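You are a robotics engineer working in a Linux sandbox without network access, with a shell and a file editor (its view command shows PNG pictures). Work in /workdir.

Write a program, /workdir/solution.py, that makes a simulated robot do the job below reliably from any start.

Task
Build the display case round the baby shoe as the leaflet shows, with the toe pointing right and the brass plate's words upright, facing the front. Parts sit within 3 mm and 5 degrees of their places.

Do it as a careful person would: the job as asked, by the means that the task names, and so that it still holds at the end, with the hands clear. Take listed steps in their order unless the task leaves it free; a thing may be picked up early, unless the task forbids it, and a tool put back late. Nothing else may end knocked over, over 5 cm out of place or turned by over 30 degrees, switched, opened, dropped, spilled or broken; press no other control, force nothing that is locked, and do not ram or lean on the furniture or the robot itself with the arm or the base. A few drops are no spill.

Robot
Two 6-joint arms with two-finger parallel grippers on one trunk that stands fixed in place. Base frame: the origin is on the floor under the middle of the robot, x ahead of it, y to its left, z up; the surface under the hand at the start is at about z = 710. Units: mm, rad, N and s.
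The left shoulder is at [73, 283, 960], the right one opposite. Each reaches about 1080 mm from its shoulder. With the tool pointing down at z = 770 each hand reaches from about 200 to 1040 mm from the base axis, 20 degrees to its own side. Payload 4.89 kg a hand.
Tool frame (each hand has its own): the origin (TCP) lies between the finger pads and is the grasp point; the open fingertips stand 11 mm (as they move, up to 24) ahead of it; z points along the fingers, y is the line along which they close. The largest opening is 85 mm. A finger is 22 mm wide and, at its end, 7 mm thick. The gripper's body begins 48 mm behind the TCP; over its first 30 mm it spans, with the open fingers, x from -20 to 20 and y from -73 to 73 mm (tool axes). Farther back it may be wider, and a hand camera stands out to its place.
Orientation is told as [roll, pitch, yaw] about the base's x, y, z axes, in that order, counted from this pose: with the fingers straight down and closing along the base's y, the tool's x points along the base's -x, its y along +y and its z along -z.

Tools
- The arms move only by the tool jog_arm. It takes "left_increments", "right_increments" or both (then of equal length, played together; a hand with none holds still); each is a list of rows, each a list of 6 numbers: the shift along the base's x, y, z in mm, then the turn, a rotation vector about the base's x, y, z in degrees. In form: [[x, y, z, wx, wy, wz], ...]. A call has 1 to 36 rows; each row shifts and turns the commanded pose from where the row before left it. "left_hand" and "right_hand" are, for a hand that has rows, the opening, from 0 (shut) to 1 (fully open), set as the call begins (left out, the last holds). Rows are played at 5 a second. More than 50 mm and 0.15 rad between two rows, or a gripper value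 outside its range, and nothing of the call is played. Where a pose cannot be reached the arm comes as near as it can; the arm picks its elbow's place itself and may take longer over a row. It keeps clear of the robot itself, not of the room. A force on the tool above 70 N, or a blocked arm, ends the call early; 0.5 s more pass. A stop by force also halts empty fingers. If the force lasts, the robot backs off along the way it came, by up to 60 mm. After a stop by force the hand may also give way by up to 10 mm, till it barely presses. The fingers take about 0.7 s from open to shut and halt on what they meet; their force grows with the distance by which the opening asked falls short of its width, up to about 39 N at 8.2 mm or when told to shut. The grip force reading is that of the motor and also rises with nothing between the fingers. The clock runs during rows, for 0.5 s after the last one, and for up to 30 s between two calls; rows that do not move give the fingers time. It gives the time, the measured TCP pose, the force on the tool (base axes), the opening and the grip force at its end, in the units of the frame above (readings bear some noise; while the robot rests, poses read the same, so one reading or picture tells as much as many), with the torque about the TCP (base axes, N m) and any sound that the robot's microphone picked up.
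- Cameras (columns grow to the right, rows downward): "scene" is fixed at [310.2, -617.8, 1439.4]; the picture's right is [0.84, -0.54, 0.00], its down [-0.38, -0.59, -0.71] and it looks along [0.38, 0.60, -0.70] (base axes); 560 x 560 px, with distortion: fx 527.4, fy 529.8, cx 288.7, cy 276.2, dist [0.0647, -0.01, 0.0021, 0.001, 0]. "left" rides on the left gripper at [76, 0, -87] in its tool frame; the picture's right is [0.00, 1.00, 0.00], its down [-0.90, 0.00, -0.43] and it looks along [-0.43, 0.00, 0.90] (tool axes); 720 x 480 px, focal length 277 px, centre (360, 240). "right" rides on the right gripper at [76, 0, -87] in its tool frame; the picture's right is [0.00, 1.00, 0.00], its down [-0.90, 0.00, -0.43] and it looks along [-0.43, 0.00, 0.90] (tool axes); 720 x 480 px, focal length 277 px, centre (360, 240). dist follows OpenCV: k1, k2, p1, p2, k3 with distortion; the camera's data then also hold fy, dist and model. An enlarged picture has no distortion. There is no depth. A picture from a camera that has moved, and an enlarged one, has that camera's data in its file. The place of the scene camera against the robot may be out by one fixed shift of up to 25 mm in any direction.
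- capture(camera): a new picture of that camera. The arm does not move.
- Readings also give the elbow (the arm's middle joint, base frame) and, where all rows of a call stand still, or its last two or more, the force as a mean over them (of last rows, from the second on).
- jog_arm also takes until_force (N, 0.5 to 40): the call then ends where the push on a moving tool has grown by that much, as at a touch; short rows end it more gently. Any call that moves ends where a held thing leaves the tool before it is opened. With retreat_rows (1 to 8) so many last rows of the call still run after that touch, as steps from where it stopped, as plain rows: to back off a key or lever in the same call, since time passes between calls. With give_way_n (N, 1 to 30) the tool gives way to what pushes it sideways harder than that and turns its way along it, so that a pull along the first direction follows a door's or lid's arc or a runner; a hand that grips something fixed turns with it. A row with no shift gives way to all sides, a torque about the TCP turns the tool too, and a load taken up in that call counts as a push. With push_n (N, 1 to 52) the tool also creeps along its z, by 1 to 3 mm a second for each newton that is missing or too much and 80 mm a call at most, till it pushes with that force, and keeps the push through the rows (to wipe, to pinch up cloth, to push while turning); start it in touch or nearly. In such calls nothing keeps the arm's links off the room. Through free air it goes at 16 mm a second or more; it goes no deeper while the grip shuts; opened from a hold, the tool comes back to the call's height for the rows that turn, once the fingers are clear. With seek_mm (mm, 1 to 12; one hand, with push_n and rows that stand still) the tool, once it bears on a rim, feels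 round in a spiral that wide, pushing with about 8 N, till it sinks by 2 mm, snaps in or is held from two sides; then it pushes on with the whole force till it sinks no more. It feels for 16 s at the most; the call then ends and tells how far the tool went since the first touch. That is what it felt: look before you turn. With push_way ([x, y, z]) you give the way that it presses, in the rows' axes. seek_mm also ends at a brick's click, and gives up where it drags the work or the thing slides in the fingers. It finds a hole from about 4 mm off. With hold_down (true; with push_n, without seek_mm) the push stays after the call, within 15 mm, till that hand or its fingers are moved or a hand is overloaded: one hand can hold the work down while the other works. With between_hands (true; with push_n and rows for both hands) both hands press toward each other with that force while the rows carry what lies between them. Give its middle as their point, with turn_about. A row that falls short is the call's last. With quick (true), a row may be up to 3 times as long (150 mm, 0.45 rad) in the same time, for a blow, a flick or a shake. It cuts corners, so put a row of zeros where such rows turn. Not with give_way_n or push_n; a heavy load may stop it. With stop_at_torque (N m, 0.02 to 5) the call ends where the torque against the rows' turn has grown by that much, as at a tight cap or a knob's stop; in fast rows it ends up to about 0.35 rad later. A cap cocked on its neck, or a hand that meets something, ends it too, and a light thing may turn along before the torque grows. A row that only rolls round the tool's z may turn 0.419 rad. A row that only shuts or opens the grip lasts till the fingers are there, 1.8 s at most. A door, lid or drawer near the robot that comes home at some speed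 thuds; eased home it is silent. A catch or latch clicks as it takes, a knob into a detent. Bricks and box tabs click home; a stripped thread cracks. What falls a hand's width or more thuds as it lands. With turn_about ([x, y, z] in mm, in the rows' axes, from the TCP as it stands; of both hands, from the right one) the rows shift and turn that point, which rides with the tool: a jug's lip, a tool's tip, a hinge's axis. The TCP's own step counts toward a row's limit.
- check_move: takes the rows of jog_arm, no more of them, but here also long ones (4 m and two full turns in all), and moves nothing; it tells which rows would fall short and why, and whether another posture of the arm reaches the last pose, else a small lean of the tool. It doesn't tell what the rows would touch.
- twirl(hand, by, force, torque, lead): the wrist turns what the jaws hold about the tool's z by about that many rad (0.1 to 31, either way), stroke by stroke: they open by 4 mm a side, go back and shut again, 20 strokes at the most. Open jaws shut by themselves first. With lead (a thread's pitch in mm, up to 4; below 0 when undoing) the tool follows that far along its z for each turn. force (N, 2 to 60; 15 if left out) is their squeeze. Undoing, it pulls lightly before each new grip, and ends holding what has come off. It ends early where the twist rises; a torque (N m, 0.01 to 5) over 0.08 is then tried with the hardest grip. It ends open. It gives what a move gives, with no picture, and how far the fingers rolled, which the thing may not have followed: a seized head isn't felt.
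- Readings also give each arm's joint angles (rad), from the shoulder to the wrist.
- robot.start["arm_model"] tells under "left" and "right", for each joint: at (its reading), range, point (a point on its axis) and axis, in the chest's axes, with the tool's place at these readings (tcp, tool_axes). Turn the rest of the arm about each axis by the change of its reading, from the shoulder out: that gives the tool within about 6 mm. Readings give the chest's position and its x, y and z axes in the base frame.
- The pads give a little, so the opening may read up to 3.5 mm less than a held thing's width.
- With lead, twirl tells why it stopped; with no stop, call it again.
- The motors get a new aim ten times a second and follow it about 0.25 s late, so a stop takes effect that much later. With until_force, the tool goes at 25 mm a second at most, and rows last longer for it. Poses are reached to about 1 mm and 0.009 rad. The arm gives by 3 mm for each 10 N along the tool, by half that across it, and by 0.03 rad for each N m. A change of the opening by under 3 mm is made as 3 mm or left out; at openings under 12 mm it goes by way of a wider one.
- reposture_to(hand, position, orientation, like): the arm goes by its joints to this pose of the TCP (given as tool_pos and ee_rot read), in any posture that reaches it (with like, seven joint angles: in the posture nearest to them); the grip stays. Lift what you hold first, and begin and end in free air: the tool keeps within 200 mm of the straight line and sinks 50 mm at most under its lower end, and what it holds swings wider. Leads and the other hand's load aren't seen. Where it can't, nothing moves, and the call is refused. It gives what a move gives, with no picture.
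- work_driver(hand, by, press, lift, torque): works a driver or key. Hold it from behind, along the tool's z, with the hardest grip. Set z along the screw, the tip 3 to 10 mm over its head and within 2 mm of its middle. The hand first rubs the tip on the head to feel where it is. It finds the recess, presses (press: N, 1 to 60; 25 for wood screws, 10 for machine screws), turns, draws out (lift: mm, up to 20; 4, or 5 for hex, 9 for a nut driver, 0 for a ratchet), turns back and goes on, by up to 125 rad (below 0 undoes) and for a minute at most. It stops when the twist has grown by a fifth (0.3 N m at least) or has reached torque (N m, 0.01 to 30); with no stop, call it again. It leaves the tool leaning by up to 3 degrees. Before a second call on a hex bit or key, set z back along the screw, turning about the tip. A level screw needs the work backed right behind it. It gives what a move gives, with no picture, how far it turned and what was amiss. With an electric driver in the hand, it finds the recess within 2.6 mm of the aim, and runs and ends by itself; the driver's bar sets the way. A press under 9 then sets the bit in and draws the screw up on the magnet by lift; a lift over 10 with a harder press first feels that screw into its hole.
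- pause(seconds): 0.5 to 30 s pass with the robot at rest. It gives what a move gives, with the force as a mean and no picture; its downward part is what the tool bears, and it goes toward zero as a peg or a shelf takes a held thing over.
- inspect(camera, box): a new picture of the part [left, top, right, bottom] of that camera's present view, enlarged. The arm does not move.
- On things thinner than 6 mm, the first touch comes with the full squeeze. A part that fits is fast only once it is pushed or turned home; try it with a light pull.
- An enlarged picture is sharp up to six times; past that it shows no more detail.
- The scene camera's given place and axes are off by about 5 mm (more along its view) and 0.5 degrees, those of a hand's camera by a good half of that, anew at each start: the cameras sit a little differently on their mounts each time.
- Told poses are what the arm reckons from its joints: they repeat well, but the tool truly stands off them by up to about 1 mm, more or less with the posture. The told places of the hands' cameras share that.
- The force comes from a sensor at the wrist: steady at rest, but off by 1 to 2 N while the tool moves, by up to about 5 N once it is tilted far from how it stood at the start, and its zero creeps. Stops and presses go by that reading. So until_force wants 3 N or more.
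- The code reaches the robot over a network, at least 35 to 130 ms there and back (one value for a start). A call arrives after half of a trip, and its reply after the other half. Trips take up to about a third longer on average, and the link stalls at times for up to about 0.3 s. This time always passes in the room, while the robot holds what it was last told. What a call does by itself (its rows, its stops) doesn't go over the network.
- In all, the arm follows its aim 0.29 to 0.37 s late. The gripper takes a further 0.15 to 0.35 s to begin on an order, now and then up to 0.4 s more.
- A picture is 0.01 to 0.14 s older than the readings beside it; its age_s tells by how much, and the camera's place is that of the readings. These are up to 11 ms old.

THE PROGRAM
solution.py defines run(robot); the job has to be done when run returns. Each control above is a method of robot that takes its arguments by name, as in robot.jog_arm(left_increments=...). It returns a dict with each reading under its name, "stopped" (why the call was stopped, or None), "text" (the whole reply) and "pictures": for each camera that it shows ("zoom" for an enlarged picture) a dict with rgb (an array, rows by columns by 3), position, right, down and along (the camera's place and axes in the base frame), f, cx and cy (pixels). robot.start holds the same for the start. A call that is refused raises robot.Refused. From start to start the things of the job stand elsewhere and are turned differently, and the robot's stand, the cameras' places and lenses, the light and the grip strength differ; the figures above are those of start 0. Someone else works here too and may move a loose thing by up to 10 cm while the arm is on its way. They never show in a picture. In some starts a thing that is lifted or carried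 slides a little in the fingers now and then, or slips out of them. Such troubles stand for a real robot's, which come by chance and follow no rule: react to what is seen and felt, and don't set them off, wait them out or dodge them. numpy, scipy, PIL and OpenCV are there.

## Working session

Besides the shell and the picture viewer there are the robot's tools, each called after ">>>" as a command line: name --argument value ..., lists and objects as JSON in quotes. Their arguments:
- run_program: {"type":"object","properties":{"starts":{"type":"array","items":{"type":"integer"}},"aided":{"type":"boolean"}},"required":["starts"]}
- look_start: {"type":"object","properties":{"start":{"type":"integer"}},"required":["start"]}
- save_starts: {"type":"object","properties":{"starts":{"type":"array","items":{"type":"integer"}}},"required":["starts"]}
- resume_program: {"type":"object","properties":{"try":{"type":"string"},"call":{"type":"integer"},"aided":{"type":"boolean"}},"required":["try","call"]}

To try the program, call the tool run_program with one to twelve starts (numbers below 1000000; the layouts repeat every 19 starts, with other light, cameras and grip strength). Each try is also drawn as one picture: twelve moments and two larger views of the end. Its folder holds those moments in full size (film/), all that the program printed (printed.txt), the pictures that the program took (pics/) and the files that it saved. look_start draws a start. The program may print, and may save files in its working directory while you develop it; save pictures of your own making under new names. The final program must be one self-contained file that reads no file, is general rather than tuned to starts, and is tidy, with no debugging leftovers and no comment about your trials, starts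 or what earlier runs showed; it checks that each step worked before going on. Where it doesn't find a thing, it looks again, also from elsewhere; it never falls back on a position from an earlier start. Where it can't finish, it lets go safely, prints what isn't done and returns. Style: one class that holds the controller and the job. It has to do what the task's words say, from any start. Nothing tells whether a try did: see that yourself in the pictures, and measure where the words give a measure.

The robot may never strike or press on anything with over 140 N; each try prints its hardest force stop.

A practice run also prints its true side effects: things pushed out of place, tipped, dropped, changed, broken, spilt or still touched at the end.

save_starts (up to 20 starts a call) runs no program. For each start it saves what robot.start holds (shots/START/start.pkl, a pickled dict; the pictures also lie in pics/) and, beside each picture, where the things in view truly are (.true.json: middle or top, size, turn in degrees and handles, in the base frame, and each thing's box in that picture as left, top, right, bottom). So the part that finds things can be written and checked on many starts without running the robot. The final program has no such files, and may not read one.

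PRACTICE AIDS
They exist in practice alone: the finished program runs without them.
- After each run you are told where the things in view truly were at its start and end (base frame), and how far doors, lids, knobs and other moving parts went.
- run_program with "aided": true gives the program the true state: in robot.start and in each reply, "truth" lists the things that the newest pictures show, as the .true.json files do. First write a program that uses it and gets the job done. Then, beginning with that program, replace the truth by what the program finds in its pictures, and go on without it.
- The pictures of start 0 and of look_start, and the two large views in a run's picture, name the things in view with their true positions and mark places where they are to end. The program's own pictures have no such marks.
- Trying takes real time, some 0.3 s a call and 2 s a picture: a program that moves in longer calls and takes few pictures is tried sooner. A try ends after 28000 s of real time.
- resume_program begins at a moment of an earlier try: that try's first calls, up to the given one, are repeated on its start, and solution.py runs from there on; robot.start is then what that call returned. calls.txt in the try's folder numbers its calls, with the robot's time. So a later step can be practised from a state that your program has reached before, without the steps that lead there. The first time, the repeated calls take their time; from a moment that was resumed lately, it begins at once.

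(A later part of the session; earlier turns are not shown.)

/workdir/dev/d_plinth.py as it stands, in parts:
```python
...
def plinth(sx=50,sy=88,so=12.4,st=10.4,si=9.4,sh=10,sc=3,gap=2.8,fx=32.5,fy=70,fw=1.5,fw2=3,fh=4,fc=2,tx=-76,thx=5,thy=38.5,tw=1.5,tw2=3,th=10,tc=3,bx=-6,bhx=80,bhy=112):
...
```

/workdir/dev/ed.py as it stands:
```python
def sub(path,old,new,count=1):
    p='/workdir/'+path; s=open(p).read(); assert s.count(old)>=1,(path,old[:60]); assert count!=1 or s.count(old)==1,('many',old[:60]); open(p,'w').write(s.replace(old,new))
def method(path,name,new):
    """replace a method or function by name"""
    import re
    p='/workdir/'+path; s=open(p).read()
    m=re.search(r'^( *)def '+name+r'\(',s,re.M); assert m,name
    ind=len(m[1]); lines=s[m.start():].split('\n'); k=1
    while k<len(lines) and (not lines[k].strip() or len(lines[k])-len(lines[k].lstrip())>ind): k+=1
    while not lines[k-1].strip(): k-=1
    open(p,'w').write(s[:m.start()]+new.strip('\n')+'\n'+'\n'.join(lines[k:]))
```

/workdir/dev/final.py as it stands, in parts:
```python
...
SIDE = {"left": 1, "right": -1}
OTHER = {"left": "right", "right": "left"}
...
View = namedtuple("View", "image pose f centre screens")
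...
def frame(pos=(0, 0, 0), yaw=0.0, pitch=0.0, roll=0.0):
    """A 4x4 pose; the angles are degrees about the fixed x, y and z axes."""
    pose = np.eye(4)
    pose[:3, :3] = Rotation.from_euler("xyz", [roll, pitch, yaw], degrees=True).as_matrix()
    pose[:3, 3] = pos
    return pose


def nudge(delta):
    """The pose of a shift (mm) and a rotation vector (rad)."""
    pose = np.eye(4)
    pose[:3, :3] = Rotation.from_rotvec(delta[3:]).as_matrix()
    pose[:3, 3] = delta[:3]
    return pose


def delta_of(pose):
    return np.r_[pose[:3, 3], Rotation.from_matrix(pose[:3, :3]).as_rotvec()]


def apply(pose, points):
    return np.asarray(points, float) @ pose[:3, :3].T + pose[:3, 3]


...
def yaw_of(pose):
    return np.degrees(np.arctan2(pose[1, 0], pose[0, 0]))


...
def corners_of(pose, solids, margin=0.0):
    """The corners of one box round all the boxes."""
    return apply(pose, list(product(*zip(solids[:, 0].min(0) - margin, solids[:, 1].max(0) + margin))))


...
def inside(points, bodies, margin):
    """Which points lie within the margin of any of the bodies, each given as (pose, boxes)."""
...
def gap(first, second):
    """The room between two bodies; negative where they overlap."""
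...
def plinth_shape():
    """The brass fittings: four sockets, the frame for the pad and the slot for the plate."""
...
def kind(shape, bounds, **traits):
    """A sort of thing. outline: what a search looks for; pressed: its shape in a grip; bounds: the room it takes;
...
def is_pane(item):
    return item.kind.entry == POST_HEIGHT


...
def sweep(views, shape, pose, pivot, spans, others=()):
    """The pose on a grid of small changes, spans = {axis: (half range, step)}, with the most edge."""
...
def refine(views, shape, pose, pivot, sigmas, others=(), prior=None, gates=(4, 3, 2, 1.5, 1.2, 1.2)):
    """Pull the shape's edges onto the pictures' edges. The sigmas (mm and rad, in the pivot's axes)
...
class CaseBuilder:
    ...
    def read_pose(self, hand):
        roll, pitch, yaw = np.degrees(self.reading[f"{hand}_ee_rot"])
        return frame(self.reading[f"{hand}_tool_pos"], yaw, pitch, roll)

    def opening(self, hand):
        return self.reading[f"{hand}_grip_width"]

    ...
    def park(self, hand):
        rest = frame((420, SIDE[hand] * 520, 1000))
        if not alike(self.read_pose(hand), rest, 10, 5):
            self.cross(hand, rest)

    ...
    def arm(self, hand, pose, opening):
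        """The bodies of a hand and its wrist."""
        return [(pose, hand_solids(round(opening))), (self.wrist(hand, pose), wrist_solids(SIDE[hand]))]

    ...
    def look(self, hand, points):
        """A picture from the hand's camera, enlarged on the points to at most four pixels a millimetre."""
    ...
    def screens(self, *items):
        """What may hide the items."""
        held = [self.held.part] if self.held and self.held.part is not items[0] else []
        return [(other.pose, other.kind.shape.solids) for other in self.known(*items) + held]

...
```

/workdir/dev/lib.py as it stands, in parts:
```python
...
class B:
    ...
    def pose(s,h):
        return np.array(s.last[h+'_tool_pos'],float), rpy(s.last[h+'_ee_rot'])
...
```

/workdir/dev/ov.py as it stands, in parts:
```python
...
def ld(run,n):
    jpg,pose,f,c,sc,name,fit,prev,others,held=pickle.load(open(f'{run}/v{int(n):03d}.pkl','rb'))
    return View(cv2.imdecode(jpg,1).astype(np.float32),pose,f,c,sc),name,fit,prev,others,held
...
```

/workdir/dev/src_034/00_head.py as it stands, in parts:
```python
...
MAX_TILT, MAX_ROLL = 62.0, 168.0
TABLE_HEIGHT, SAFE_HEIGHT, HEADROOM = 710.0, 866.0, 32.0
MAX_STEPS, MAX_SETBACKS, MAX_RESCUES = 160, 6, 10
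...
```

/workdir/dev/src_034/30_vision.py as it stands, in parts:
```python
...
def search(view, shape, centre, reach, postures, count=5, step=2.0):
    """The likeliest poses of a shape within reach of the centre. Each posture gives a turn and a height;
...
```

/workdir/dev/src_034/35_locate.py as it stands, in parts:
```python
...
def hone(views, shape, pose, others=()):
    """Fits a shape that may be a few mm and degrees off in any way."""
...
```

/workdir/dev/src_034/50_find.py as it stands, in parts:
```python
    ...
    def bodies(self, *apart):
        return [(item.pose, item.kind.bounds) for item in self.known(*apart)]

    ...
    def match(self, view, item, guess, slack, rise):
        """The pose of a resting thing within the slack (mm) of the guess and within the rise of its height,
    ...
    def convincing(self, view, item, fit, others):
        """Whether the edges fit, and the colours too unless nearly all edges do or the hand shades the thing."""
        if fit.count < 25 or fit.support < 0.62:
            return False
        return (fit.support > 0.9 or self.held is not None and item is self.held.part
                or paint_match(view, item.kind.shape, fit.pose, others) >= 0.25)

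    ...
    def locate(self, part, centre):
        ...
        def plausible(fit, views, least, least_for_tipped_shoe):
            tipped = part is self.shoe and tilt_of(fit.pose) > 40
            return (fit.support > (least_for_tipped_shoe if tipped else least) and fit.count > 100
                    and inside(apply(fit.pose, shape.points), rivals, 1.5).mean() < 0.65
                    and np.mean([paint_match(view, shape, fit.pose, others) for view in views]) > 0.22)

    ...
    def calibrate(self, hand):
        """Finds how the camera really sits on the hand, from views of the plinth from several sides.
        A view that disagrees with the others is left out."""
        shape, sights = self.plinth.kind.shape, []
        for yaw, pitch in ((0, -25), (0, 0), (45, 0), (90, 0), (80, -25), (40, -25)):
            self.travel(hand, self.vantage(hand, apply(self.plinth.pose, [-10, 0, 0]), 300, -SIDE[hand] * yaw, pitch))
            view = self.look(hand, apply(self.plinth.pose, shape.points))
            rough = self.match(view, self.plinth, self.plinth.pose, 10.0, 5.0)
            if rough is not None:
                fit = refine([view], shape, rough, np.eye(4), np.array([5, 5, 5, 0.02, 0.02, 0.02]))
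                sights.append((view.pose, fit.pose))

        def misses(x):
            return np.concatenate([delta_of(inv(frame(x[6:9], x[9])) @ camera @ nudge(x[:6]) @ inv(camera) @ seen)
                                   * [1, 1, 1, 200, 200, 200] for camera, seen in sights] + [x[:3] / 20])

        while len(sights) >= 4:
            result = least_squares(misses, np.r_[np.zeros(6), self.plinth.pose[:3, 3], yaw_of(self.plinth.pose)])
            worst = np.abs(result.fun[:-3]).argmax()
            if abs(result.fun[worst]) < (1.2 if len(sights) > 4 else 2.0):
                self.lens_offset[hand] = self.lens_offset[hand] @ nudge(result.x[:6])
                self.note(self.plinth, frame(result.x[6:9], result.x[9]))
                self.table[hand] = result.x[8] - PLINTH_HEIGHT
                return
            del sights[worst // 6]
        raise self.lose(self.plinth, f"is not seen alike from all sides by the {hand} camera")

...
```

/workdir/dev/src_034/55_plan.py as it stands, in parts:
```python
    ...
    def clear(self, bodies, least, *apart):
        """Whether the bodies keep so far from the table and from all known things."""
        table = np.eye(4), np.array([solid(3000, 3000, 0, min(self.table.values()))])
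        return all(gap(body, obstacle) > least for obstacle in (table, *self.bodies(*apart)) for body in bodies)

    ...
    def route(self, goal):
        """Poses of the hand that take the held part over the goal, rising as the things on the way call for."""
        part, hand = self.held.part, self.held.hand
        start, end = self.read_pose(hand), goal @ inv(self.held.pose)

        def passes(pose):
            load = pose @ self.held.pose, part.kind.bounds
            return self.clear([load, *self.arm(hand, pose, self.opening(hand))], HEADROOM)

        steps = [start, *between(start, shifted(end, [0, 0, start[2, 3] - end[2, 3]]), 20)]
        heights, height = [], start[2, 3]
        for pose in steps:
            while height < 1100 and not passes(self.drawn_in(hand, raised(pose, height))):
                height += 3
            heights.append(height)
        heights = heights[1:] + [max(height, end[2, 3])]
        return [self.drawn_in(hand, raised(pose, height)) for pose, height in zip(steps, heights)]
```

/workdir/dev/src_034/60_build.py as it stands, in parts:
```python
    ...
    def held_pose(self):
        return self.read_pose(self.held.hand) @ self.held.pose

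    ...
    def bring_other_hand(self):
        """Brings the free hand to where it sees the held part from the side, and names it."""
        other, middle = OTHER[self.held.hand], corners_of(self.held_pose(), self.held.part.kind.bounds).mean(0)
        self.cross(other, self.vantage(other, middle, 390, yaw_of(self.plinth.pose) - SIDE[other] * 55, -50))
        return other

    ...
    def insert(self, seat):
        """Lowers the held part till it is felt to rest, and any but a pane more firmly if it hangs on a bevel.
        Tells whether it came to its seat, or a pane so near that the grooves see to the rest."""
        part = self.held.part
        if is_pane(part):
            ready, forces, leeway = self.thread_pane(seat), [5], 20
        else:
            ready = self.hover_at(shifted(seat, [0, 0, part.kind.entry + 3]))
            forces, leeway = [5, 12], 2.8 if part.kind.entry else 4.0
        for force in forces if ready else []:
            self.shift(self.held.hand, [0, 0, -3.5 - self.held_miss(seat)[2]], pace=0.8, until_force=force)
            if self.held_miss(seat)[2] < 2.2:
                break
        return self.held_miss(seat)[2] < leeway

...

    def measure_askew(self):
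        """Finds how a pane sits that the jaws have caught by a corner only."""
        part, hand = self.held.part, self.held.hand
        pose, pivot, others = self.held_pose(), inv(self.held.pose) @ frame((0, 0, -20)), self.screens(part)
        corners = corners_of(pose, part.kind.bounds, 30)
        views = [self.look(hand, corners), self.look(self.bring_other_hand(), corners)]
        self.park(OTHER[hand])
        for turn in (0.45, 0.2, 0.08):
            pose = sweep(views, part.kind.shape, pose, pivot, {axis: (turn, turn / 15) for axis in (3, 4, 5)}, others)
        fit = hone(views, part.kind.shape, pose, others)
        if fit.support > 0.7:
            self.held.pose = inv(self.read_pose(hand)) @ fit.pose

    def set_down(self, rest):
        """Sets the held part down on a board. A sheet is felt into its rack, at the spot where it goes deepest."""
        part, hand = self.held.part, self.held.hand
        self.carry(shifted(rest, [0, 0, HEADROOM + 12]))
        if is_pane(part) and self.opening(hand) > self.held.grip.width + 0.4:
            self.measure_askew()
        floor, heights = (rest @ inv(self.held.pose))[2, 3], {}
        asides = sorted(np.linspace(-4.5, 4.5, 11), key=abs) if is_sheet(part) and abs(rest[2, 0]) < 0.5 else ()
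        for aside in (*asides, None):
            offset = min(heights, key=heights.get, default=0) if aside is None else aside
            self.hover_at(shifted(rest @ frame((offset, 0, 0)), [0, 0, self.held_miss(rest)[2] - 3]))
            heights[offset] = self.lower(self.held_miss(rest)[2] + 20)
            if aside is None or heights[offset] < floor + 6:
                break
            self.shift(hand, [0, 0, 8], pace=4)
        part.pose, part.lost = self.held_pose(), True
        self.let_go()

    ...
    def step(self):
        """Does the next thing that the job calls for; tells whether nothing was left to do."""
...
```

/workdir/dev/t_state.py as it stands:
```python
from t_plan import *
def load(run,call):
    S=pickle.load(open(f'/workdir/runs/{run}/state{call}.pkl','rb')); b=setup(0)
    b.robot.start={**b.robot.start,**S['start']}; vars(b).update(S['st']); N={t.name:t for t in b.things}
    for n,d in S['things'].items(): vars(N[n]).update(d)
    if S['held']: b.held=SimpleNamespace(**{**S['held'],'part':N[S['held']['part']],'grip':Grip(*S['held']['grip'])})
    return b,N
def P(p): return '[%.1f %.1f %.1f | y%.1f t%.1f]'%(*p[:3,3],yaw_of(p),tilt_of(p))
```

```bash
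cd /workdir && cat src/30_vision.py | sed -n 1,150p; cat dev/t_cal.py | head -30; grep -h "^< calibrate" runs/03[3-5]*/log.txt | python -c "
import sys,re,numpy as np
np.set_printoptions(suppress=True,precision=2)
A=np.array([re.search(r'\[(.*?)\]',l)[1].split() for l in sys.stdin],float); print(len(A),A.std(0),np.abs(A).max(0),np.sort(np.abs(A),0)[-2])"
```

```text
# ---------------------------------------------------------------- vision

def project(view, points):
    """Pixel indices and depths of points given in the view's frame of reference."""
    local = apply(inv(view.pose), points)
    depth = np.maximum(local[..., 2], 1e-3)
    return view.centre + view.f * local[..., :2] / depth[..., None], depth


def lookup(image, pixels):
    flat = pixels.reshape(pixels.shape[0], -1, 2).astype(np.float32)
    values = cv2.remap(image, flat, None, cv2.INTER_LINEAR, borderMode=cv2.BORDER_REPLICATE)
    return values.reshape(pixels.shape[:-1] + image.shape[2:])


def hidden(eye, points, pose, solids, margin):
    """Which points lie behind the boxes (grown by the margin) as seen from the eye."""
    if not len(solids):
        return np.zeros(len(points), bool)
    eye = apply(inv(pose), eye)
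    rays = apply(inv(pose), points) - eye
    rays = np.where(np.abs(rays) < 1e-9, 1e-9, rays)[:, None]
    a, b = (solids[:, 0] - margin - eye) / rays, (solids[:, 1] + margin - eye) / rays
    enter, leave = np.minimum(a, b).max(2), np.maximum(a, b).min(2)
    return ((enter < leave) & (enter < 1) & (leave > 0)).any(1)


def exposed(eye, shape, pose, points=None):
    """Which of the shape's edge points (or other points of it) the shape itself leaves in sight."""
    if points is not None:
        return ~hidden(eye, apply(pose, points), pose, shape.solids, -0.99 * SKIN)
    facing = ((apply(inv(pose), eye) - shape.points) * shape.faces).sum(1) >= 0
    return facing & exposed(eye, shape, pose, shape.points)


def visible(view, shape, pose, others=(), points=None):
    """Which of the shape's edge points (or other points of it) the view shows."""
    eye = view.pose[:3, 3]
    seen = exposed(eye, shape, pose, points)
    points = apply(pose, shape.points if points is None else points)
    pixels, depth = project(view, points)
    seen &= (depth > 15) & ((pixels > 6) & (pixels < np.array(view.image.shape[1::-1]) - 7)).all(1)
    for other_pose, solids in [*view.screens, *others]:
        seen[seen] = ~hidden(eye, points[seen], other_pose, solids, 0.4)
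    return seen


def changed(pose, pivot, delta):
    """The pose after a small change in the axes of a pivot that rides with it."""
    return pose @ pivot @ nudge(delta) @ inv(pivot)


def edge_profiles(view, shape, pose, pivot, seen, reach):
    """Edge strength across each visible edge point, in half pixels out to the reach,
    and how far each point moves across its edge for a small change of the pose about the pivot."""
    local, ways = shape.points[seen], shape.ways[seen]
    pixels, _ = project(view, apply(pose, local))
    along = project(view, apply(pose, local + 0.5 * ways))[0] - pixels
    along /= np.maximum(norm(along, axis=1, keepdims=True), 1e-9)
    across = along[:, ::-1] * [-1, 1]
    steps = np.array([0.1, 0.1, 0.1, 1e-3, 1e-3, 1e-3])
    slopes = np.stack([((project(view, apply(changed(pose, pivot, d), local))[0] - pixels) * across).sum(1)
                       for d in np.diag(steps)], 1) / steps
    offsets = np.arange(-2 * reach - 2, 2 * reach + 3) / 2
    line = pixels[:, None] + offsets[:, None] * across[:, None]
    colours = np.mean([lookup(view.image, line + k * along[:, None]) for k in (-3, -1.5, 0, 1.5, 3)], 0)
    light = uniform_filter1d(colours.mean(2), 17, axis=1)[:, 2:-2] + 25
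    return norm(colours[:, 4:] - colours[:, :-4], axis=2) / light, slopes


def sweep(views, shape, pose, pivot, spans, others=()):
    """The pose on a grid of small changes, spans = {axis: (half range, step)}, with the most edge."""
    axes = list(spans)
    ticks = [np.arange(-round(half / step), round(half / step) + 1) * step for half, step in spans.values()]
    trials = np.zeros((np.prod([len(t) for t in ticks]), 6))
    trials[:, axes] = np.stack(np.meshgrid(*ticks, indexing="ij"), -1).reshape(len(trials), -1)
    score = np.full(len(trials), 1e-6)
    for view in views:
        seen = visible(view, shape, pose, others)
        if seen.sum() < 8:
            continue
        seen[np.flatnonzero(seen)[np.random.default_rng(0).permutation(seen.sum())[300:]]] = False
        _, slopes = edge_profiles(view, shape, pose, pivot, seen, 1)
        reach = int(min((np.abs(slopes[:, axes]) @ [half for half, _ in spans.values()]).max(), 400)) + 2
        strength, _ = edge_profiles(view, shape, pose, pivot, seen, reach)
        coarse = np.median(norm(slopes[:, axes] * [step for _, step in spans.values()], axis=1))
        strength = gaussian_filter1d(strength / (strength + 0.12), max(0.5, 0.6 * coarse), axis=1)
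        rows = np.arange(len(strength))
        for k in range(0, len(trials), 4000):
            cells = np.rint(2 * (trials[k:k + 4000] @ slopes.T + reach)).astype(int)
            score[k:k + 4000] += strength[rows, np.clip(cells, 0, 4 * reach)].sum(1)
    strayed = ((trials[:, axes] / [half for half, _ in spans.values()]) ** 2).mean(1)
    return changed(pose, pivot, trials[np.argmax(score * (1 - 0.03 * strayed))])


def refine(views, shape, pose, pivot, sigmas, others=(), prior=None, gates=(4, 3, 2, 1.5, 1.2, 1.2)):
    """Pull the shape's edges onto the pictures' edges. The sigmas (mm and rad, in the pivot's axes)
    tell how far the pose may stray from the prior. Gives the pose and the share of edges found."""
    prior = pose if prior is None else prior
    stiffness = np.diag(1 / np.maximum(sigmas, 1e-6) ** 2)
    support, count = 0.0, 0
    for gate in gates:
        normal, pull = stiffness.copy(), -stiffness @ delta_of(inv(prior @ pivot) @ pose @ pivot)
        hits, count = 0, 0
        for view in views:
            seen = visible(view, shape, pose, others)
            if not seen.any():
                continue
            reach = int(2 * gate) + 2
            strength, slopes = edge_profiles(view, shape, pose, pivot, seen, reach)
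            left, mid, right = strength[:, :-2], strength[:, 1:-1], strength[:, 2:]
            bend = np.minimum(left - 2 * mid + right, -1e-9)
            offsets = (np.arange(1, 4 * reach) + np.clip(0.5 * (left - right) / bend, -0.5, 0.5)) / 2 - reach
            merit = ((mid >= left) & (mid > right)) * mid ** 2 / (mid ** 2 + 0.08 ** 2)
            merit = merit * np.exp(-0.5 * (offsets / gate) ** 2)
            best = np.arange(len(merit)), merit.argmax(1)
            weight, miss = merit[best] ** 2, offsets[best]
            normal += slopes.T * weight @ slopes
            pull += slopes.T * weight @ miss
            hits += (merit[best] > 0.25).sum()
            count += len(miss)
        pose = changed(pose, pivot, np.linalg.solve(normal, pull))
        support = hits / max(count, 1)
    return Fit(pose, support, count)


def colour_match(colours, colour):
    """How near pixels come to a colour, whatever their brightness."""
    logs = np.log(colours + 8)
    spread = 0.1 + 0.15 * norm(colour, axis=-1, keepdims=True)
    return np.exp(-0.5 * (((logs[..., :2] - logs[..., 1:] - colour) / spread) ** 2).sum(-1))


def paint_match(view, shape, pose, others=()):
    """How well the view shows the shape's colours, from 0 to 1."""
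    shown = shape.spots[visible(view, shape, pose, others, shape.spots[:, :3])]
    if not len(shown):
        return 0.5
    return colour_match(lookup(view.image, project(view, apply(pose, shown[:, :3]))[0]), shown[:, 3:]).mean()


def search(view, shape, centre, reach, postures, count=5, step=2.0):
    """The likeliest poses of a shape within reach of the centre. Each posture gives a turn and a height;
    the picture is redrawn as seen from above at each height and the shape's edges and colours slid over it."""
    cells = int(reach / step)
    rim = int(norm(shape.points, axis=1).max() / step) + 2
    ticks = np.arange(-cells - rim, cells + rim + 1) * step
    xs, ys = np.meshgrid(centre[0] + ticks, centre[1] + ticks, indexing="ij")
    eye = view.pose[:3, 3]
    image = cv2.GaussianBlur(view.image, (0, 0), 0.3 * step * view.f / norm(eye - [*centre[:2], TABLE_HEIGHT]))
import sys,pickle,glob,re
from final import *
np.set_printoptions(suppress=True,linewidth=200,precision=2)
def load(d,n):
    t=pickle.load(open(f'{d}/v{n:03d}.pkl','rb')); return View(cv2.imdecode(t[0],1).astype(np.float32),*t[1:5]),*t[5:]
shape=plinth_shape()
for d in sorted(glob.glob('/workdir/runs/'+sys.argv[1]+'*')):
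    txt=open(d+'/log.txt').read()
    for hand in SIDE:
        blk=txt.split('> calibrate '+hand)[1]; ns=[int(n) for n in re.findall(r'#(\d+) ok  plinth',re.split(r'\n[<>!]',blk)[0])]
        sights=[]
        for n in ns:
            view,name,pose,*_=load(d,n)
            sights.append((view.pose,refine([view],shape,pose,np.eye(4),np.array([5,5,5,.02,.02,.02])).pose))
        def misses(x):
            return np.concatenate([delta_of(inv(frame(x[6:9], x[9])) @ camera @ nudge(x[:6]) @ inv(camera) @ seen)* [1, 1, 1, 200, 200, 200] for camera, seen in sights] + [x[:3] / 20])
        r=least_squares(misses,np.r_[np.zeros(6),pose[:3,3],yaw_of(pose)])
        print(d[-8:],hand[0],len(ns),'max',np.abs(r.fun[:-3].reshape(-1,6)).max(0),'x',r.x[:6]*[1,1,1,57,57,57],r.x[6:])
72 [2.01 2.11 3.14 0.19 0.26 0.29] [8.16 4.63 8.46 0.53 1.63 1.96] [5.33 4.39 8.19 0.5  0.54 0.56]
```

```bash
cd /workdir/dev && sed -n '/^def hone/,/^def /p' ../src/35_locate.py; cat > _t.py <<'E'
from t_state import *
from ov import ld
b,N=load('035_start316',24); sh=b.plinth.kind.shape
for n in range(12,18):
    v,name,fit,prev,others,_=ld('/workdir/runs/035_start316',n); out=[]
    f=refine([v],sh,fit,np.eye(4),np.array([5,5,5,.02,.02,.02])); print(n,'old %.2f'%f.support,P(f.pose),end=' ')
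    t=time.time(); p=sweep([v],sh,prev,np.eye(4),{0:(14,1),1:(14,1),2:(16,2),5:(.04,.01)})
    f=refine([v],sh,p,np.eye(4),np.array([5,5,5,.02,.02,.02])); print('new %.2f'%f.support,P(f.pose),'%.1fs'%(time.time()-t),end=' ')
    f=hone([v],sh,f.pose); print('hone %.2f'%f.support,P(f.pose))
E
python _t.py
```

```text
def hone(views, shape, pose, others=()):
    """Fits a shape that may be a few mm and degrees off in any way."""
    pivot = frame(shape.points.mean(0))
    arms = np.abs(apply(inv(pivot), shape.points)).max(0)
    spins = 3 / np.sqrt((arms ** 2).sum() - arms ** 2)
    fit = Fit(pose, 0.0, 0)
    for _ in range(2):
        for axis in np.argsort(arms):
            spans = {other + 3: (spins[other], spins[other] / 6) for other in range(3) if other != axis}
            pose = sweep(views, shape, pose, pivot, {axis: (6, 0.5), **spans}, others)
        new = refine(views, shape, pose, pivot, np.r_[4, 4, 4, spins], others)
        fit, pose = max(fit, new, key=lambda f: f.support), new.pose
    return fit


def lettering(views, shape, pose, others=()):
12 old 0.71 [899.9 -45.3 729.6 | y-5.2 t1.3] new 0.97 [904.1 -44.4 725.5 | y-4.7 t0.2] 0.4s hone 0.97 [904.1 -44.4 725.5 | y-4.7 t0.2]
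13 old 0.76 [898.7 -42.8 730.6 | y-4.6 t0.8] new 0.96 [902.1 -44.3 724.6 | y-4.7 t0.2] 0.4s hone 0.96 [902.1 -44.3 724.6 | y-4.7 t0.2]
14 old 0.93 [901.9 -46.4 724.9 | y-4.7 t0.1] new 0.93 [902.0 -46.4 724.9 | y-4.7 t0.1] 0.4s hone 0.93 [902.0 -46.4 724.9 | y-4.7 t0.1]
15 old 0.84 [899.6 -45.7 729.9 | y-4.4 t0.9] new 0.93 [900.3 -49.2 725.4 | y-4.8 t0.2] 0.4s hone 0.93 [900.3 -49.2 725.4 | y-4.8 t0.2]
16 old 0.82 [899.9 -46.1 729.5 | y-4.7 t0.5] new 0.95 [901.1 -49.8 725.6 | y-4.7 t0.2] 0.4s hone 0.95 [901.1 -49.8 725.6 | y-4.7 t0.2]
17 old 0.84 [900.7 -45.1 729.2 | y-4.4 t0.9] new 0.97 [903.7 -47.5 725.5 | y-4.7 t0.2] 0.4s hone 0.97 [903.7 -47.5 725.5 | y-4.7 t0.2]
```

```bash
cd /workdir/dev && cat > t_cal.py <<'E'
import sys,pickle,glob,re
from final import *
np.set_printoptions(suppress=True,linewidth=200,precision=2)
def load(d,n):
    t=pickle.load(open(f'{d}/v{n:03d}.pkl','rb')); return View(cv2.imdecode(t[0],1).astype(np.float32),*t[1:5]),*t[5:]
shape=plinth_shape()
def one(a):
        d,hand=a; txt=open(d+'/log.txt').read()
        blk=txt.split('> calibrate '+hand)[1]; ns=[int(n) for n in re.findall(r'#(\d+) ... plinth',re.split(r'\n[<>!]',blk)[0])]
        sights=[]; S=[]
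        for n in ns:
            view,name,pose,prev,*_=load(d,n)
            rough=sweep([view],shape,prev,np.eye(4),{0:(16,1),1:(16,1),2:(20,2),5:(.04,.01)})
            f=refine([view],shape,rough,np.eye(4),np.array([5,5,5,.02,.02,.02])); S.append(f.support); sights.append((view.pose,f.pose))
        def misses(x):
            return np.concatenate([delta_of(inv(frame(x[6:9], x[9])) @ camera @ nudge(x[:6]) @ inv(camera) @ seen)* [1, 1, 1, 200, 200, 200] for camera, seen in sights] + [x[:3] / 20])
        r=least_squares(misses,np.r_[np.zeros(6),pose[:3,3],yaw_of(pose)])
        return min(S),np.abs(r.fun[:-3]).max(),d[-12:],hand[0],np.array(S),r.x[:6]*[1,1,1,57,57,57]
import multiprocessing as mp
with mp.Pool(2) as p: R=p.map(one,[(d,h) for a in sys.argv[1:] for d in sorted(glob.glob('/workdir/runs/'+a+'*')) for h in SIDE])
print(len(R))
for r in sorted(R,key=lambda r:r[0])[:6]+sorted(R,key=lambda r:-r[1])[:6]+[r for r in R if '316' in r[2]]: print('%.2f %.2f'%r[:2],*r[2:])
E
OMP_NUM_THREADS=1 OPENBLAS_NUM_THREADS=1 python t_cal.py 029 033 034 035
```

```text
96
0.82 0.39 035_start321 l [0.95 0.96 0.82 0.89 0.87 0.9 ] [ 1.63 -1.05 -0.86 -0.14  0.25  0.22]
0.82 0.35 033_start256 l [0.93 0.94 0.82 0.86 0.88 0.86] [ 0.17  0.35 -6.52  0.28 -0.03 -0.06]
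0.84 0.46 029_start212 r [0.95 0.96 0.84 0.9  0.88 0.93] [ 0.34 -3.1  -0.94 -0.01  0.14  0.12]
0.85 0.33 034_start311 l [0.95 0.97 0.85 0.89 0.9  0.91] [-0.39 -2.16 -2.24 -0.03  0.19 -0.24]
0.86 0.37 029_start213 l [0.95 0.97 0.86 0.9  0.88 0.9 ] [-1.02  0.36 -2.7  -0.17 -0.    0.03]
0.86 0.71 029_start218 l [0.94 0.94 0.86 0.9  0.88 0.89] [ 1.1   0.39 -6.12 -0.15  0.21 -0.  ]
0.89 1.99 035_start322 l [0.89 0.99 0.9  0.97 0.92 0.92] [ 2.79  1.48  2.9  -0.02 -0.17 -0.06]
0.90 1.88 033_start251 l [0.9  0.99 0.92 0.96 0.92 0.95] [-0.74  0.27 -5.87 -0.24  0.31  0.15]
0.93 0.99 033_start267 r [0.95 0.94 0.95 0.93 0.93 0.93] [ 3.1  -0.98 -6.4   0.29 -0.52  0.16]
0.86 0.71 029_start218 l [0.94 0.94 0.86 0.9  0.88 0.89] [ 1.1   0.39 -6.12 -0.15  0.21 -0.  ]
0.93 0.69 035_start319 l [0.96 0.99 0.93 0.94 0.95 0.96] [ 0.57 -2.38 -0.35 -0.09  0.28 -0.04]
0.87 0.60 029_start222 r [0.95 0.98 0.87 0.91 0.89 0.94] [ 2.88  0.94  1.   -0.25  0.15 -0.09]
0.93 0.20 035_start316 l [0.97 0.96 0.93 0.93 0.95 0.97] [-1.14  2.91 -9.23 -0.14  0.12 -0.27]
0.94 0.25 035_start316 r [0.97 0.98 0.95 0.97 0.95 0.94] [ 5.35 -1.49  0.83 -0.18  0.19  0.14]
```

```bash
cd /workdir && python - <<'E'
import glob,re,os
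for d in sorted(glob.glob('runs/0[23]*')):
    f=d+'/log.txt'
    if not os.path.exists(f): continue
    t=open(f).read()
    for m in re.finditer(r'^!! c\d+ the way of the (.*) was cut short',t,re.M):
        pre=t[max(0,m.start()-900):m.start()]; dr=re.findall(r'DROP '+m[1]+r' (row.*)',pre)
        if dr and not re.search('(left|right) pane',m[1]): continue
        st=re.findall(r'at (\[.*?\]) F.*STOP (row \d+)',pre)
        lo=re.search(r'^< locate True (\[.*\])',t[m.end():],re.M)
        print(d[5:8],d[14:],m[1][-10:],'forced '+dr[-1] if dr else 'NAT '+(st[-1][1]+' '+st[-1][0] if st else ''),'->',lo and lo[1])
E
```

```text
021 113  left post NAT row 17 [845.0 84.5 931.5 | y3.9 t25.0] -> [824.7 119.5 710.2 | y-177.2 t0.1]
021 113 long pane NAT row 5 [829.1 275.1 852.8 | y-91.0 t24.6] -> [845.3 303.0 718.6 | y178.0 t5.5]
021 115  left post NAT row 8 [825.7 208.6 848.5 | y0.9 t24.8] -> [803.5 244.5 726.9 | y85.9 t78.5]
021 117 felt pad NAT row 5 [702.8 164.9 845.9 | y-92.9 t0.3] -> [703.8 191.2 715.9 | y177.5 t0.6]
021 130 felt pad NAT row 6 [674.9 90.2 764.2 | y-96.7 t0.3] -> [677.8 113.0 716.1 | y-6.7 t0.7]
022 122 lid NAT row 7 [788.0 -435.0 840.1 | y-9.2 t20.1] -> [795.7 -444.4 724.3 | y-9.0 t5.4]
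022 130 baby shoe NAT row 7 [667.1 -300.8 795.8 | y97.5 t0.2] -> [652.9 -337.5 718.1 | y10.5 t0.5]
022 130 lid NAT row 6 [776.1 -387.0 825.6 | y-3.3 t19.4] -> [784.0 -408.3 722.8 | y176.9 t0.2]
024 138 baby shoe NAT row 16 [745.6 -41.8 803.0 | y96.4 t0.3] -> [741.0 -104.0 749.0 | y-4.0 t23.5]
025 200 rass plate NAT row 7 [644.3 -394.6 755.5 | y98.8 t45.9] -> [648.5 -420.2 720.0 | y-92.5 t91.0]
025 201 baby shoe NAT row 7 [692.9 -180.9 766.9 | y110.1 t0.2] -> [650.1 -228.6 718.7 | y-59.4 t0.2]
025 201 left pane forced row 7 of 23 [802.0 233.7 754.5 | y35.7 t0.4] -> [765.9 129.2 710.9 | y-106.3 t70.0]
025 204 felt pad NAT row 7 [611.5 277.5 762.0 | y-87.9 t0.4] -> [611.0 300.9 716.1 | y-178.0 t0.4]
025 204 left pane forced row 16 of 24 [790.8 191.3 819.8 | y65.9 t0.1] -> [829.6 201.0 711.2 | y-116.6 t54.1]
025 205 right pane forced row 10 of 25 [726.8 -9.6 820.3 | y26.2 t0.3] -> [730.0 146.1 733.8 | y-64.6 t89.1]
025 206 right pane forced row 4 of 26 [792.6 15.9 753.8 | y7.3 t0.1] -> [797.6 30.8 724.1 | y79.3 t86.2]
025 208 rass plate NAT row 6 [613.4 -340.5 780.5 | y85.0 t0.9] -> [614.2 -341.0 718.5 | y-4.8 t0.3]
025 208  left post NAT row 14 [744.7 142.5 840.8 | y2.3 t25.1] -> [727.6 183.4 729.7 | y-131.6 t96.1]
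025 208 right pane forced row 4 of 25 [798.2 163.2 750.5 | y15.0 t0.2] -> [772.7 167.7 724.9 | y-84.3 t85.9]
025 210 felt pad NAT row 9 [737.2 216.0 865.2 | y-85.5 t0.4] -> [725.4 250.5 716.6 | y3.9 t1.3]
025 210  left post NAT row 17 [763.0 167.3 865.5 | y-2.8 t24.8] -> [768.6 191.5 710.0 | y-1.8 t0.2]
027 202 long pane NAT  -> [705.7 221.9 717.6 | y141.1 t89.4]
027 202 long pane NAT  -> [705.7 221.9 717.6 | y141.1 t89.4]
029 212 left pane forced row 16 of 23 [809.6 84.8 836.4 | y67.3 t0.1] -> [806.1 85.1 711.8 | y68.3 t37.7]
029 213 left pane forced row 9 of 23 [750.5 158.3 754.4 | y53.1 t0.2] -> [761.7 123.7 712.2 | y101.7 t47.0]
029 216 left pane forced row 16 of 23 [764.5 250.1 816.4 | y75.1 t0.2] -> [820.1 242.6 710.1 | y84.2 t15.9]
029 219 rass plate NAT row 5 [650.8 -394.4 755.2 | y-110.9 t31.5] -> [653.3 -389.2 719.0 | y54.5 t89.2]
029 223 left pane forced row 4 of 24 [754.8 346.4 754.8 | y18.3 t0.3] -> [767.4 192.2 710.3 | y-86.5 t67.7]
029 223 lid NAT row 5 [813.7 -190.6 848.1 | y1.1 t19.7] -> [817.9 -198.4 722.7 | y-178.8 t0.1]
030 221 baby shoe NAT  -> [788.2 -101.0 750.7 | y109.9 t13.4]
030 224 baby shoe NAT  -> [720.6 -93.3 752.0 | y103.0 t0.4]
030 225 baby shoe NAT row 4 [641.9 -355.0 749.7 | y102.5 t0.3] -> [692.9 -195.7 750.4 | y-92.9 t11.6]
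030 225 baby shoe NAT row 7 [686.6 -193.4 798.2 | y-2.9 t11.6] -> [631.4 -383.2 718.3 | y-63.1 t0.2]
030 226 baby shoe NAT  -> [706.9 -106.6 760.0 | y-111.6 t8.4]
030 227 felt pad NAT row 7 [667.5 212.1 864.6 | y-92.0 t0.1] -> [660.9 250.6 716.5 | y-2.2 t0.7]
030 227 felt pad NAT row 5 [658.8 225.3 843.0 | y-92.1 t0.8] -> [662.2 242.8 717.4 | y-2.9 t1.2]
030 227 baby shoe NAT row 5 [666.3 -232.6 764.0 | y-15.3 t0.2] -> [665.0 -234.5 718.2 | y-106.1 t0.3]
030 227 baby shoe NAT row 7 [666.2 -231.8 766.9 | y-16.1 t0.4] -> [661.6 -226.7 718.2 | y-67.0 t0.1]
030 229 baby shoe NAT  -> [800.2 49.2 751.3 | y101.7 t0.1]
030 231 baby shoe NAT  -> [770.0 -67.6 758.9 | y-110.3 t7.2]
030 231 baby shoe NAT row 13 [765.5 -138.2 802.7 | y65.1 t0.3] -> [655.2 -307.5 718.2 | y-57.1 t0.1]
030 233 baby shoe NAT  -> [777.4 -49.8 759.0 | y-111.9 t8.0]
030 235 baby shoe NAT  -> [731.0 -41.6 717.7 | y-130.0 t12.9]
030 235 baby shoe NAT row 23 [754.9 118.5 805.9 | y82.0 t0.5] -> [701.7 -126.2 717.0 | y-59.6 t0.1]
030 236 baby shoe NAT  -> [682.7 -173.6 751.8 | y-104.8 t0.4]
030 237 baby shoe NAT  -> None
030 241 baby shoe NAT row 3 [719.0 -376.7 853.4 | y-64.9 t0.1] -> [716.0 -372.0 719.1 | y-157.3 t0.1]
033 250 felt pad NAT  -> [730.1 80.2 728.1 | y100.5 t21.5]
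033 251 felt pad NAT  -> [635.4 32.7 727.1 | y-82.1 t15.3]
033 251 baby shoe NAT row 8 [674.6 -201.5 790.6 | y-29.8 t0.2] -> [665.3 -224.5 717.6 | y61.2 t0.2]
033 252 felt pad NAT  -> [699.6 23.2 732.1 | y-89.5 t19.9]
033 253 felt pad NAT  -> [630.1 -0.7 728.7 | y-83.7 t16.7]
033 254 felt pad NAT  -> [670.7 180.7 736.9 | y-85.3 t22.9]
033 255 felt pad NAT  -> [648.4 -69.8 733.5 | y-81.0 t20.2]
033 255 long pane NAT row 11 [817.7 36.6 935.0 | y-99.7 t24.9] -> [843.8 37.6 718.8 | y172.3 t14.1]
033 256 felt pad NAT  -> [742.6 82.4 734.7 | y-90.6 t21.3]
033 257 felt pad NAT  -> [688.0 49.9 714.4 | y-72.5 t4.6]
033 258 felt pad NAT row 6 [669.7 210.6 860.4 | y-78.4 t0.2] -> [661.4 246.4 716.4 | y-179.7 t0.7]
033 258 baby shoe NAT row 7 [770.0 -56.7 803.8 | y-120.8 t12.6] -> [746.0 -111.4 737.9 | y-9.3 t21.4]
033 258 back panel NAT row 5 [887.9 265.0 852.2 | y-93.1 t25.2] -> [898.5 296.1 718.3 | y-3.1 t0.0]
033 259 felt pad NAT  -> [787.0 -9.9 740.0 | y-96.8 t1.9]
033 259 baby shoe NAT row 7 [774.6 -228.9 765.4 | y-21.0 t0.0] -> [765.4 -257.7 717.8 | y118.4 t0.5]
033 259 right post NAT row 6 [837.4 98.2 857.3 | y-4.5 t24.8] -> [839.9 127.5 726.0 | y176.1 t70.4]
033 259 right post NAT row 5 [831.9 58.7 843.9 | y-91.4 t22.4] -> [841.3 120.5 719.3 | y85.2 t60.7]
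033 259 right post NAT row 10 [809.5 125.1 842.0 | y-5.0 t24.9] -> [826.8 165.7 726.7 | y-127.6 t89.9]
033 260 felt pad NAT  -> [691.3 -94.6 741.6 | y-96.8 t2.7]
033 267 felt pad NAT  -> [751.7 175.5 733.2 | y96.1 t39.8]
034 301 baby shoe NAT row 6 [643.4 -354.6 766.0 | y102.2 t0.3] -> [632.9 -378.2 717.9 | y-61.5 t0.2]
034 301 right post NAT row 7 [730.1 80.8 859.0 | y-6.7 t24.9] -> [745.7 129.4 717.5 | y-6.4 t0.1]
034 302 baby shoe NAT row 15 [716.5 -121.4 828.7 | y70.1 t0.3] -> [650.8 -166.2 728.8 | y-39.5 t30.1]
034 306  left post NAT row 14 [669.8 147.2 946.9 | y-2.9 t24.8] -> [667.4 183.4 718.3 | y-1.7 t0.0]
034 309  left post NAT row 12 [786.6 163.7 946.8 | y1.3 t24.6] -> [769.5 200.1 717.8 | y-90.2 t0.1]
034 309 lid NAT row 7 [827.6 -290.6 785.8 | y-0.1 t19.8] -> [833.8 -291.3 722.5 | y179.6 t0.1]
034 311 baby shoe NAT row 18 [755.9 69.2 820.3 | y54.3 t0.5] -> [742.1 47.9 749.5 | y-40.3 t13.7]
034 311 lid NAT row 6 [865.4 -122.4 834.5 | y4.9 t19.8] -> [875.9 -135.9 723.4 | y-174.3 t0.3]
035 312 baby shoe NAT row 7 [662.7 -396.2 766.5 | y-13.3 t0.2] -> [667.3 -437.3 718.2 | y-66.3 t0.2]
035 312 left pane forced row 6 of 22 [785.1 58.7 771.9 | y15.5 t3.3] -> [711.8 57.3 719.6 | y119.8 t89.3]
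035 313 baby shoe NAT row 7 [758.6 -217.0 765.3 | y36.9 t0.3] -> [760.4 -216.0 718.3 | y124.3 t0.3]
035 313 left pane forced row 13 of 24 [834.7 192.7 786.0 | y64.3 t0.3] -> [875.0 159.3 750.1 | y44.1 t89.9]
035 314 left pane forced row 2 of 23 [782.8 250.2 768.4 | y-6.0 t0.0] -> [785.1 264.8 717.7 | y174.2 t5.9]
035 315 felt pad NAT row 6 [660.3 232.2 764.6 | y-93.0 t0.3] -> [660.9 254.8 718.0 | y176.7 t1.2]
035 315 baby shoe NAT row 7 [677.7 -197.0 764.7 | y114.1 t0.1] -> [650.9 -226.6 717.6 | y-59.0 t0.4]
035 315 baby shoe NAT row 7 [649.8 -226.2 764.7 | y31.2 t0.3] -> [649.3 -225.3 717.5 | y-59.2 t0.4]
035 317 baby shoe NAT row 10 [718.4 -297.0 808.4 | y-11.4 t0.2] -> [711.1 -319.2 718.0 | y-120.5 t0.4]
035 317 left pane forced row 4 of 24 [827.7 154.9 769.8 | y9.8 t0.3] -> [728.4 139.7 720.0 | y29.8 t89.8]
035 318 left pane forced row 7 of 24 [763.3 308.6 769.8 | y29.0 t0.3] -> [674.2 274.2 722.5 | y-178.0 t77.7]
035 322 left pane forced row 7 of 23 [801.2 244.3 769.0 | y32.2 t0.0] -> [899.4 189.5 718.3 | y31.7 t89.4]
035 323 right post NAT row 21 [617.5 136.3 867.9 | y-56.0 t29.8] -> [613.6 72.4 718.7 | y-159.6 t90.0]
```

```bash
cd /workdir/dev && cat > _e.py <<'E'
from ed import *
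sub('src/50_find.py','''            rough = self.match(view, self.plinth, self.plinth.pose, 10.0, 5.0)
            if rough is not None:
                fit = refine([view], shape, rough, np.eye(4), np.array([5, 5, 5, 0.02, 0.02, 0.02]))
''','''            rough = sweep([view], shape, self.plinth.pose, frame(), {0: (16, 1), 1: (16, 1), 2: (20, 2), 5: (0.04, 0.01)})
            fit = refine([view], shape, rough, frame(), np.array([5, 5, 5, 0.02, 0.02, 0.02]))
            if self.convincing(view, self.plinth, fit, ()) and fit.support > 0.75:
''')
sub('src/50_find.py','''{0: (16, 1), 1: (16, 1), 2: (20, 2), 5: (0.04, 0.01)})''','spans)')
sub('src/50_find.py','''        shape, sights = self.plinth.kind.shape, []
''','''        shape, spans, sights = self.plinth.kind.shape, {0: (16, 1), 1: (16, 1), 2: (20, 2), 5: (0.04, 0.01)}, []
''')
sub('src/50_find.py','(1.2 if len(sights) > 4 else 2.0)','(1.2 if len(sights) > 4 else 1.5)')
sub('src/50_find.py','''                    and inside(apply(fit.pose, shape.points), rivals''','''                    and apply(fit.pose, shape.points)[:, 2].min() > min(self.table.values()) - 4
                    and inside(apply(fit.pose, shape.points), rivals''')
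sub('src/55_plan.py','''            load = pose @ self.held.pose, part.kind.bounds
            return self.clear([load, *self.arm(hand, pose, self.opening(hand))], HEADROOM)
''','''            bodies = [(pose @ self.held.pose, part.kind.bounds), *self.arm(hand, pose, self.opening(hand))]
            return self.clear(bodies, HEADROOM) and all(gap(bodies[0], other) > HEADROOM + SAG for other in parts)
''')
sub('src/55_plan.py','''rising as the things on the way call for."""
        part, hand = self.held.part, self.held.hand
''','''rising as the things on the way call for.
        It passes the other parts with room to spare, in case it slides down in the fingers."""
        part, hand, parts = self.held.part, self.held.hand, self.bodies(*self.bases)
''')
sub('src/00_head.py','TABLE_HEIGHT, SAFE_HEIGHT, HEADROOM = 710.0, 866.0, 32.0','TABLE_HEIGHT, SAFE_HEIGHT, HEADROOM, SAG = 710.0, 866.0, 17.0, 11.0')
sub('src/60_build.py','HEADROOM + 12]','2 * HEADROOM + SAG]')
E
python _e.py; cd ..; dev/mk.sh; grep -n "^DROP\|^!!\|^< locate\|^> slide" runs/035_start315/log.txt | cut -c1-120 | sed -n 9,34p; awk '/> rescue left pane/{f++} f==1{print; n++} n>16{exit}' runs/035_start312/log.txt | cut -c1-165
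```

```text
1753 dev/final.py
452:!! c511 the way of the long pane was cut short
471:< locate True [827.1 276.0 721.3 | y176.4 t20.4] fitted=False
532:< locate True [842.3 303.9 720.7 | y-179.8 t25.0] fitted=False
551:< locate False  fitted=False
566:< locate True [778.9 343.8 720.3 | y0.3 t5.9] fitted=False
580:< locate False  fitted=False
594:< locate False  fitted=False
602:< locate False  fitted=False
619:< locate False  fitted=False
624:< locate False  fitted=False
632:< locate False  fitted=False
637:< locate False  fitted=False
650:< locate False  fitted=False
658:< locate False  fitted=False
666:< locate False  fitted=False
671:< locate False  fitted=False
673:!! c907 the left pane is nowhere to be seen
686:< locate True [779.7 223.2 720.2 | y0.2 t5.9] fitted=False
695:!! c943 the left board is not where it should be
725:!! c974 the long pane is not between the jaws
740:< locate True [841.9 303.8 719.1 | y-179.7 t24.8] fitted=False
755:< locate True [779.7 223.6 720.1 | y0.1 t5.9] fitted=False
770:< locate True [779.1 343.9 720.3 | y-179.7 t5.9] fitted=False
800:!! c1081 the long pane has something in the fingers' way
816:< locate True [841.5 304.1 720.8 | y-179.9 t25.6] fitted=False
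849:!! c1140 the long pane is not between the jaws
> rescue left pane c732
> plan_rescue left pane c732
< plan_rescue NONE
> plan_rescue left pane c732
< plan_rescue NONE
```

```bash
cd /workdir && sed -n 472,520p runs/035_start315/log.txt | grep -v "#.* ok\|hone" | cut -c1-175; echo; awk '/^< plan_rescue left cost 13.1/{f=1} f==1{print; n++} n>13{exit}' runs/035_start312/log.txt | cut -c1-165; grep -n "round #" runs/035_start315/log.txt | awk -F: '$1>452 && $1<540'; grep -n -B3 "^< locate True \[711.8" runs/035_start312/log.txt | grep round
```

```text
> review right board c542
    c545 t=1000 r d=[0. 0. 0.] at [693.6 -291.3 1031.7 | y31.6 t10.2] F [-0.1, -0.1, 0.0] w 85.2 right_hand=1.00 
> review left board c547
    c550 t=1008 l d=[0. 0. 0.] at [738.1 306.3 1028.1 | y-32.7 t9.9] F [-0.1, 1.6, -0.6] w 85.2 left_hand=1.00 
> review plinth c555
    c557 t=1014 l d=[0. 0. 0.] at [755.5 24.5 1044.3 | y-33.1 t10.0] F [0.0, 1.4, -1.3] w 85.2 left_hand=1.00 
> rescue long pane c565
> plan_rescue long pane c565
< plan_rescue NONE
> plan_rescue long pane c565
< plan_rescue left cost 7.9 rank 5.5 skew 24 hand [794.9 278.6 829.6 | y-74.2 t41.8] -> [848.8 300.5 833.7 | y-92.9 t45.3] part [848.8 301.0 720.4 | y-2.9 t0.3]
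    c567 t=1052 l d=[0. 0. 0.] at [793.7 278.2 892.7 | y-74.3 t41.8] F [-0.3, -4.1, 3.4] w 14.8 left_hand=0.17 
    c568 t=1054 l d=[ -0.79  -0.03 -23.17] at [792.6 278.5 869.6 | y-74.3 t41.8] F [-0.1, -3.2, 3.7] w 14.8 
    c569 t=1055 l d=[ 0.31 -0.33 -0.07] at [793.2 277.1 869.7 | y-74.3 t42.0] F [-0.6, -3.0, 3.9] w 14.8 
    c570 t=1059 l d=[  1.71   1.54 -40.12] at [794.3 279.4 828.6 | y-74.3 t41.8] F [-0.7, -3.2, 3.2] w 14.8 
    c571 t=1061 l d=[0. 0. 0.] at [795.3 279.1 830.4 | y-74.5 t41.9] F [2.3, -3.1, 6.2] w 6.0 left_hand=0.00 
> set_down c571
    c572 t=1063 l d=[ 0.  0. 18.] at [794.7 279.5 846.7 | y-74.3 t41.9] F [1.2, -3.7, 2.7] w 3.2 
    c574 t=1071 l d=[  0.43   0.62 -91.64] at [848.4 300.7 878.7 | y-92.9 t45.4] F [-0.5, -2.7, 2.4] w 2.8 
    c575 t=1072 l d=[ 0.53  0.02 -3.  ] at [849.2 300.3 875.6 | y-92.9 t45.4] F [-0.4, -2.7, 2.5] w 2.8 
    c577 t=1075 l d=[-0.5   0.43 -3.6 ] at [848.5 300.7 876.0 | y-93.4 t45.4] F [-0.1, -2.7, 2.5] w 2.8 
    c579 t=1078 l d=[ 0.51  0.02 -4.  ] at [849.3 300.9 876.0 | y-93.4 t45.4] F [-0.5, -3.2, 2.5] w 2.8 
  hover miss [0.29 0.18 0.3 ]
  TRUE hover long pane [ 92.26 302.04  82.  ] yaw -1.0 tilt 3
    c581 t=1084 l d=[  0.     0.   -61.44] at [849.6 301.0 838.3 | y-93.3 t45.3] F [-0.2, -2.4, 3.8] w 2.8 STOP row 28 (left hand): touch
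    c582 t=1086 l d=[0. 0. 0.] at [849.5 301.0 838.3 | y-93.4 t45.3] F [-0.6, -2.9, 2.7] w 14.8 left_hand=0.17 
  TRUE free long pane [106.19 303.78  36.  ] yaw 3.0 tilt 25
> find long pane c585
> locate long pane c585
    c587 t=1095 l d=[0. 0. 0.] at [859.0 364.2 969.4 | y-100.0 t19.8] F [0.2, 1.1, -1.1] w 85.2 left_hand=1.00 
  round #157 6 views c598
> follow_loose c598

< plan_rescue left cost 13.1 rank 10.0 skew 36 hand [606.1 112.6 733.5 | y-134.5 t53.4] -> [803.7 92.1 839.5 | y-96.8 t0.5] part [807.6 127.3 720.4 | y-6.8 t0.5]
    c843 t=1642 l d=[0. 0. 0.] at [584.0 135.6 893.4 | y-134.6 t53.1] F [0.4, -0.1, 1.0] w 12.7 left_hand=0.15 
    c844 t=1649 l d=[  -0.69   -0.37 -136.07] at [584.2 135.0 756.8 | y-134.6 t53.1] F [-0.5, 0.1, 1.6] w 12.7 
    c845 t=1650 l d=[-0.89  0.23  0.53] at [583.5 135.5 756.8 | y-134.6 t53.1] F [-0.4, -0.1, 1.4] w 12.7 
    c846 t=1654 l d=[ 22.61 -22.88 -23.31] at [605.0 113.7 735.1 | y-134.6 t53.1] F [0.1, 0.4, 2.1] w 12.3 STOP row 16 (left hand): touch
    c847 t=1656 l d=[0. 0. 0.] at [605.1 113.8 735.1 | y-134.6 t53.1] F [-0.1, 0.3, 1.4] w 0.0 left_hand=0.00 
    c848 t=1658 l d=[0. 0. 0.] at [605.1 113.8 735.2 | y-134.6 t53.1] F [-0.2, 0.2, 2.1] w 12.7 left_hand=0.15 
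  TRUE free short pane [172.04 104.06  -8.  ] yaw -26.0 tilt 90
!! c851 the left pane is not between the jaws
> find left pane c851
> locate left pane c851
    c853 t=1669 l d=[0. 0. 0.] at [723.9 127.5 976.0 | y-100.3 t20.1] F [-1.7, 0.3, 0.3] w 85.1 left_hand=1.00 
  round #213 6 views c864
> follow_loose c864
460:  round #140 6 views c529
469:  round #141 6 views c542
517:  round #157 6 views c598
530:  round #158 6 views c611
536:  round #159 6 views c624
618-  round #169 6 views c710
```

```bash
cd /workdir/dev && cat > _e.py <<'E'
from ed import *
method('src/60_build.py','measure_askew','''
    def measure_askew(self):
        """Finds how a pane sits that the jaws have taken as it lay, perhaps by a corner only."""
        part, hand = self.held.part, self.held.hand
        pose, pivot, others = self.held_pose(), inv(self.held.pose) @ frame((0, 0, -20)), self.screens(part)
        corners = corners_of(pose, part.kind.bounds, 30)
        views = [self.look(hand, corners), self.look(self.bring_other_hand(), corners)]
        self.park(OTHER[hand])
        as_planned = hone(views, part.kind.shape, pose, others)
        for turn in (0.45, 0.2, 0.08):
            pose = sweep(views, part.kind.shape, pose, pivot, {axis: (turn, turn / 15) for axis in (3, 4, 5)}, others)
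        fit = max(as_planned, hone(views, part.kind.shape, pose, others), key=lambda option: option.support)
        if fit.support > (0.7 if self.opening(hand) > self.held.grip.width + 0.4 else 0.85):
            self.held.pose = inv(self.read_pose(hand)) @ fit.pose
''')
sub('src/60_build.py','''        if is_pane(part) and self.opening(hand) > self.held.grip.width + 0.4:
''','''        if is_pane(part):
''')
E
python _e.py; cd ..; ls runs/035_start315/state5*; cat > dev/s_4.py <<'E'
CAP=900
def body(b):
    for _ in range(2):
        b.step()
E
dev/rs.sh 035_start315 565 dev/s_4.py
```

```text
runs/035_start315/state5.pkl
runs/035_start315/state500.pkl
runs/035_start315/state511.pkl
runs/035_start315/state516.pkl
runs/035_start315/state542.pkl
runs/035_start315/state547.pkl
runs/035_start315/state555.pkl
runs/035_start315/state565.pkl
runs/035_start315/state58.pkl
runs/035_start315/state585.pkl
1754 dev/final.py
```

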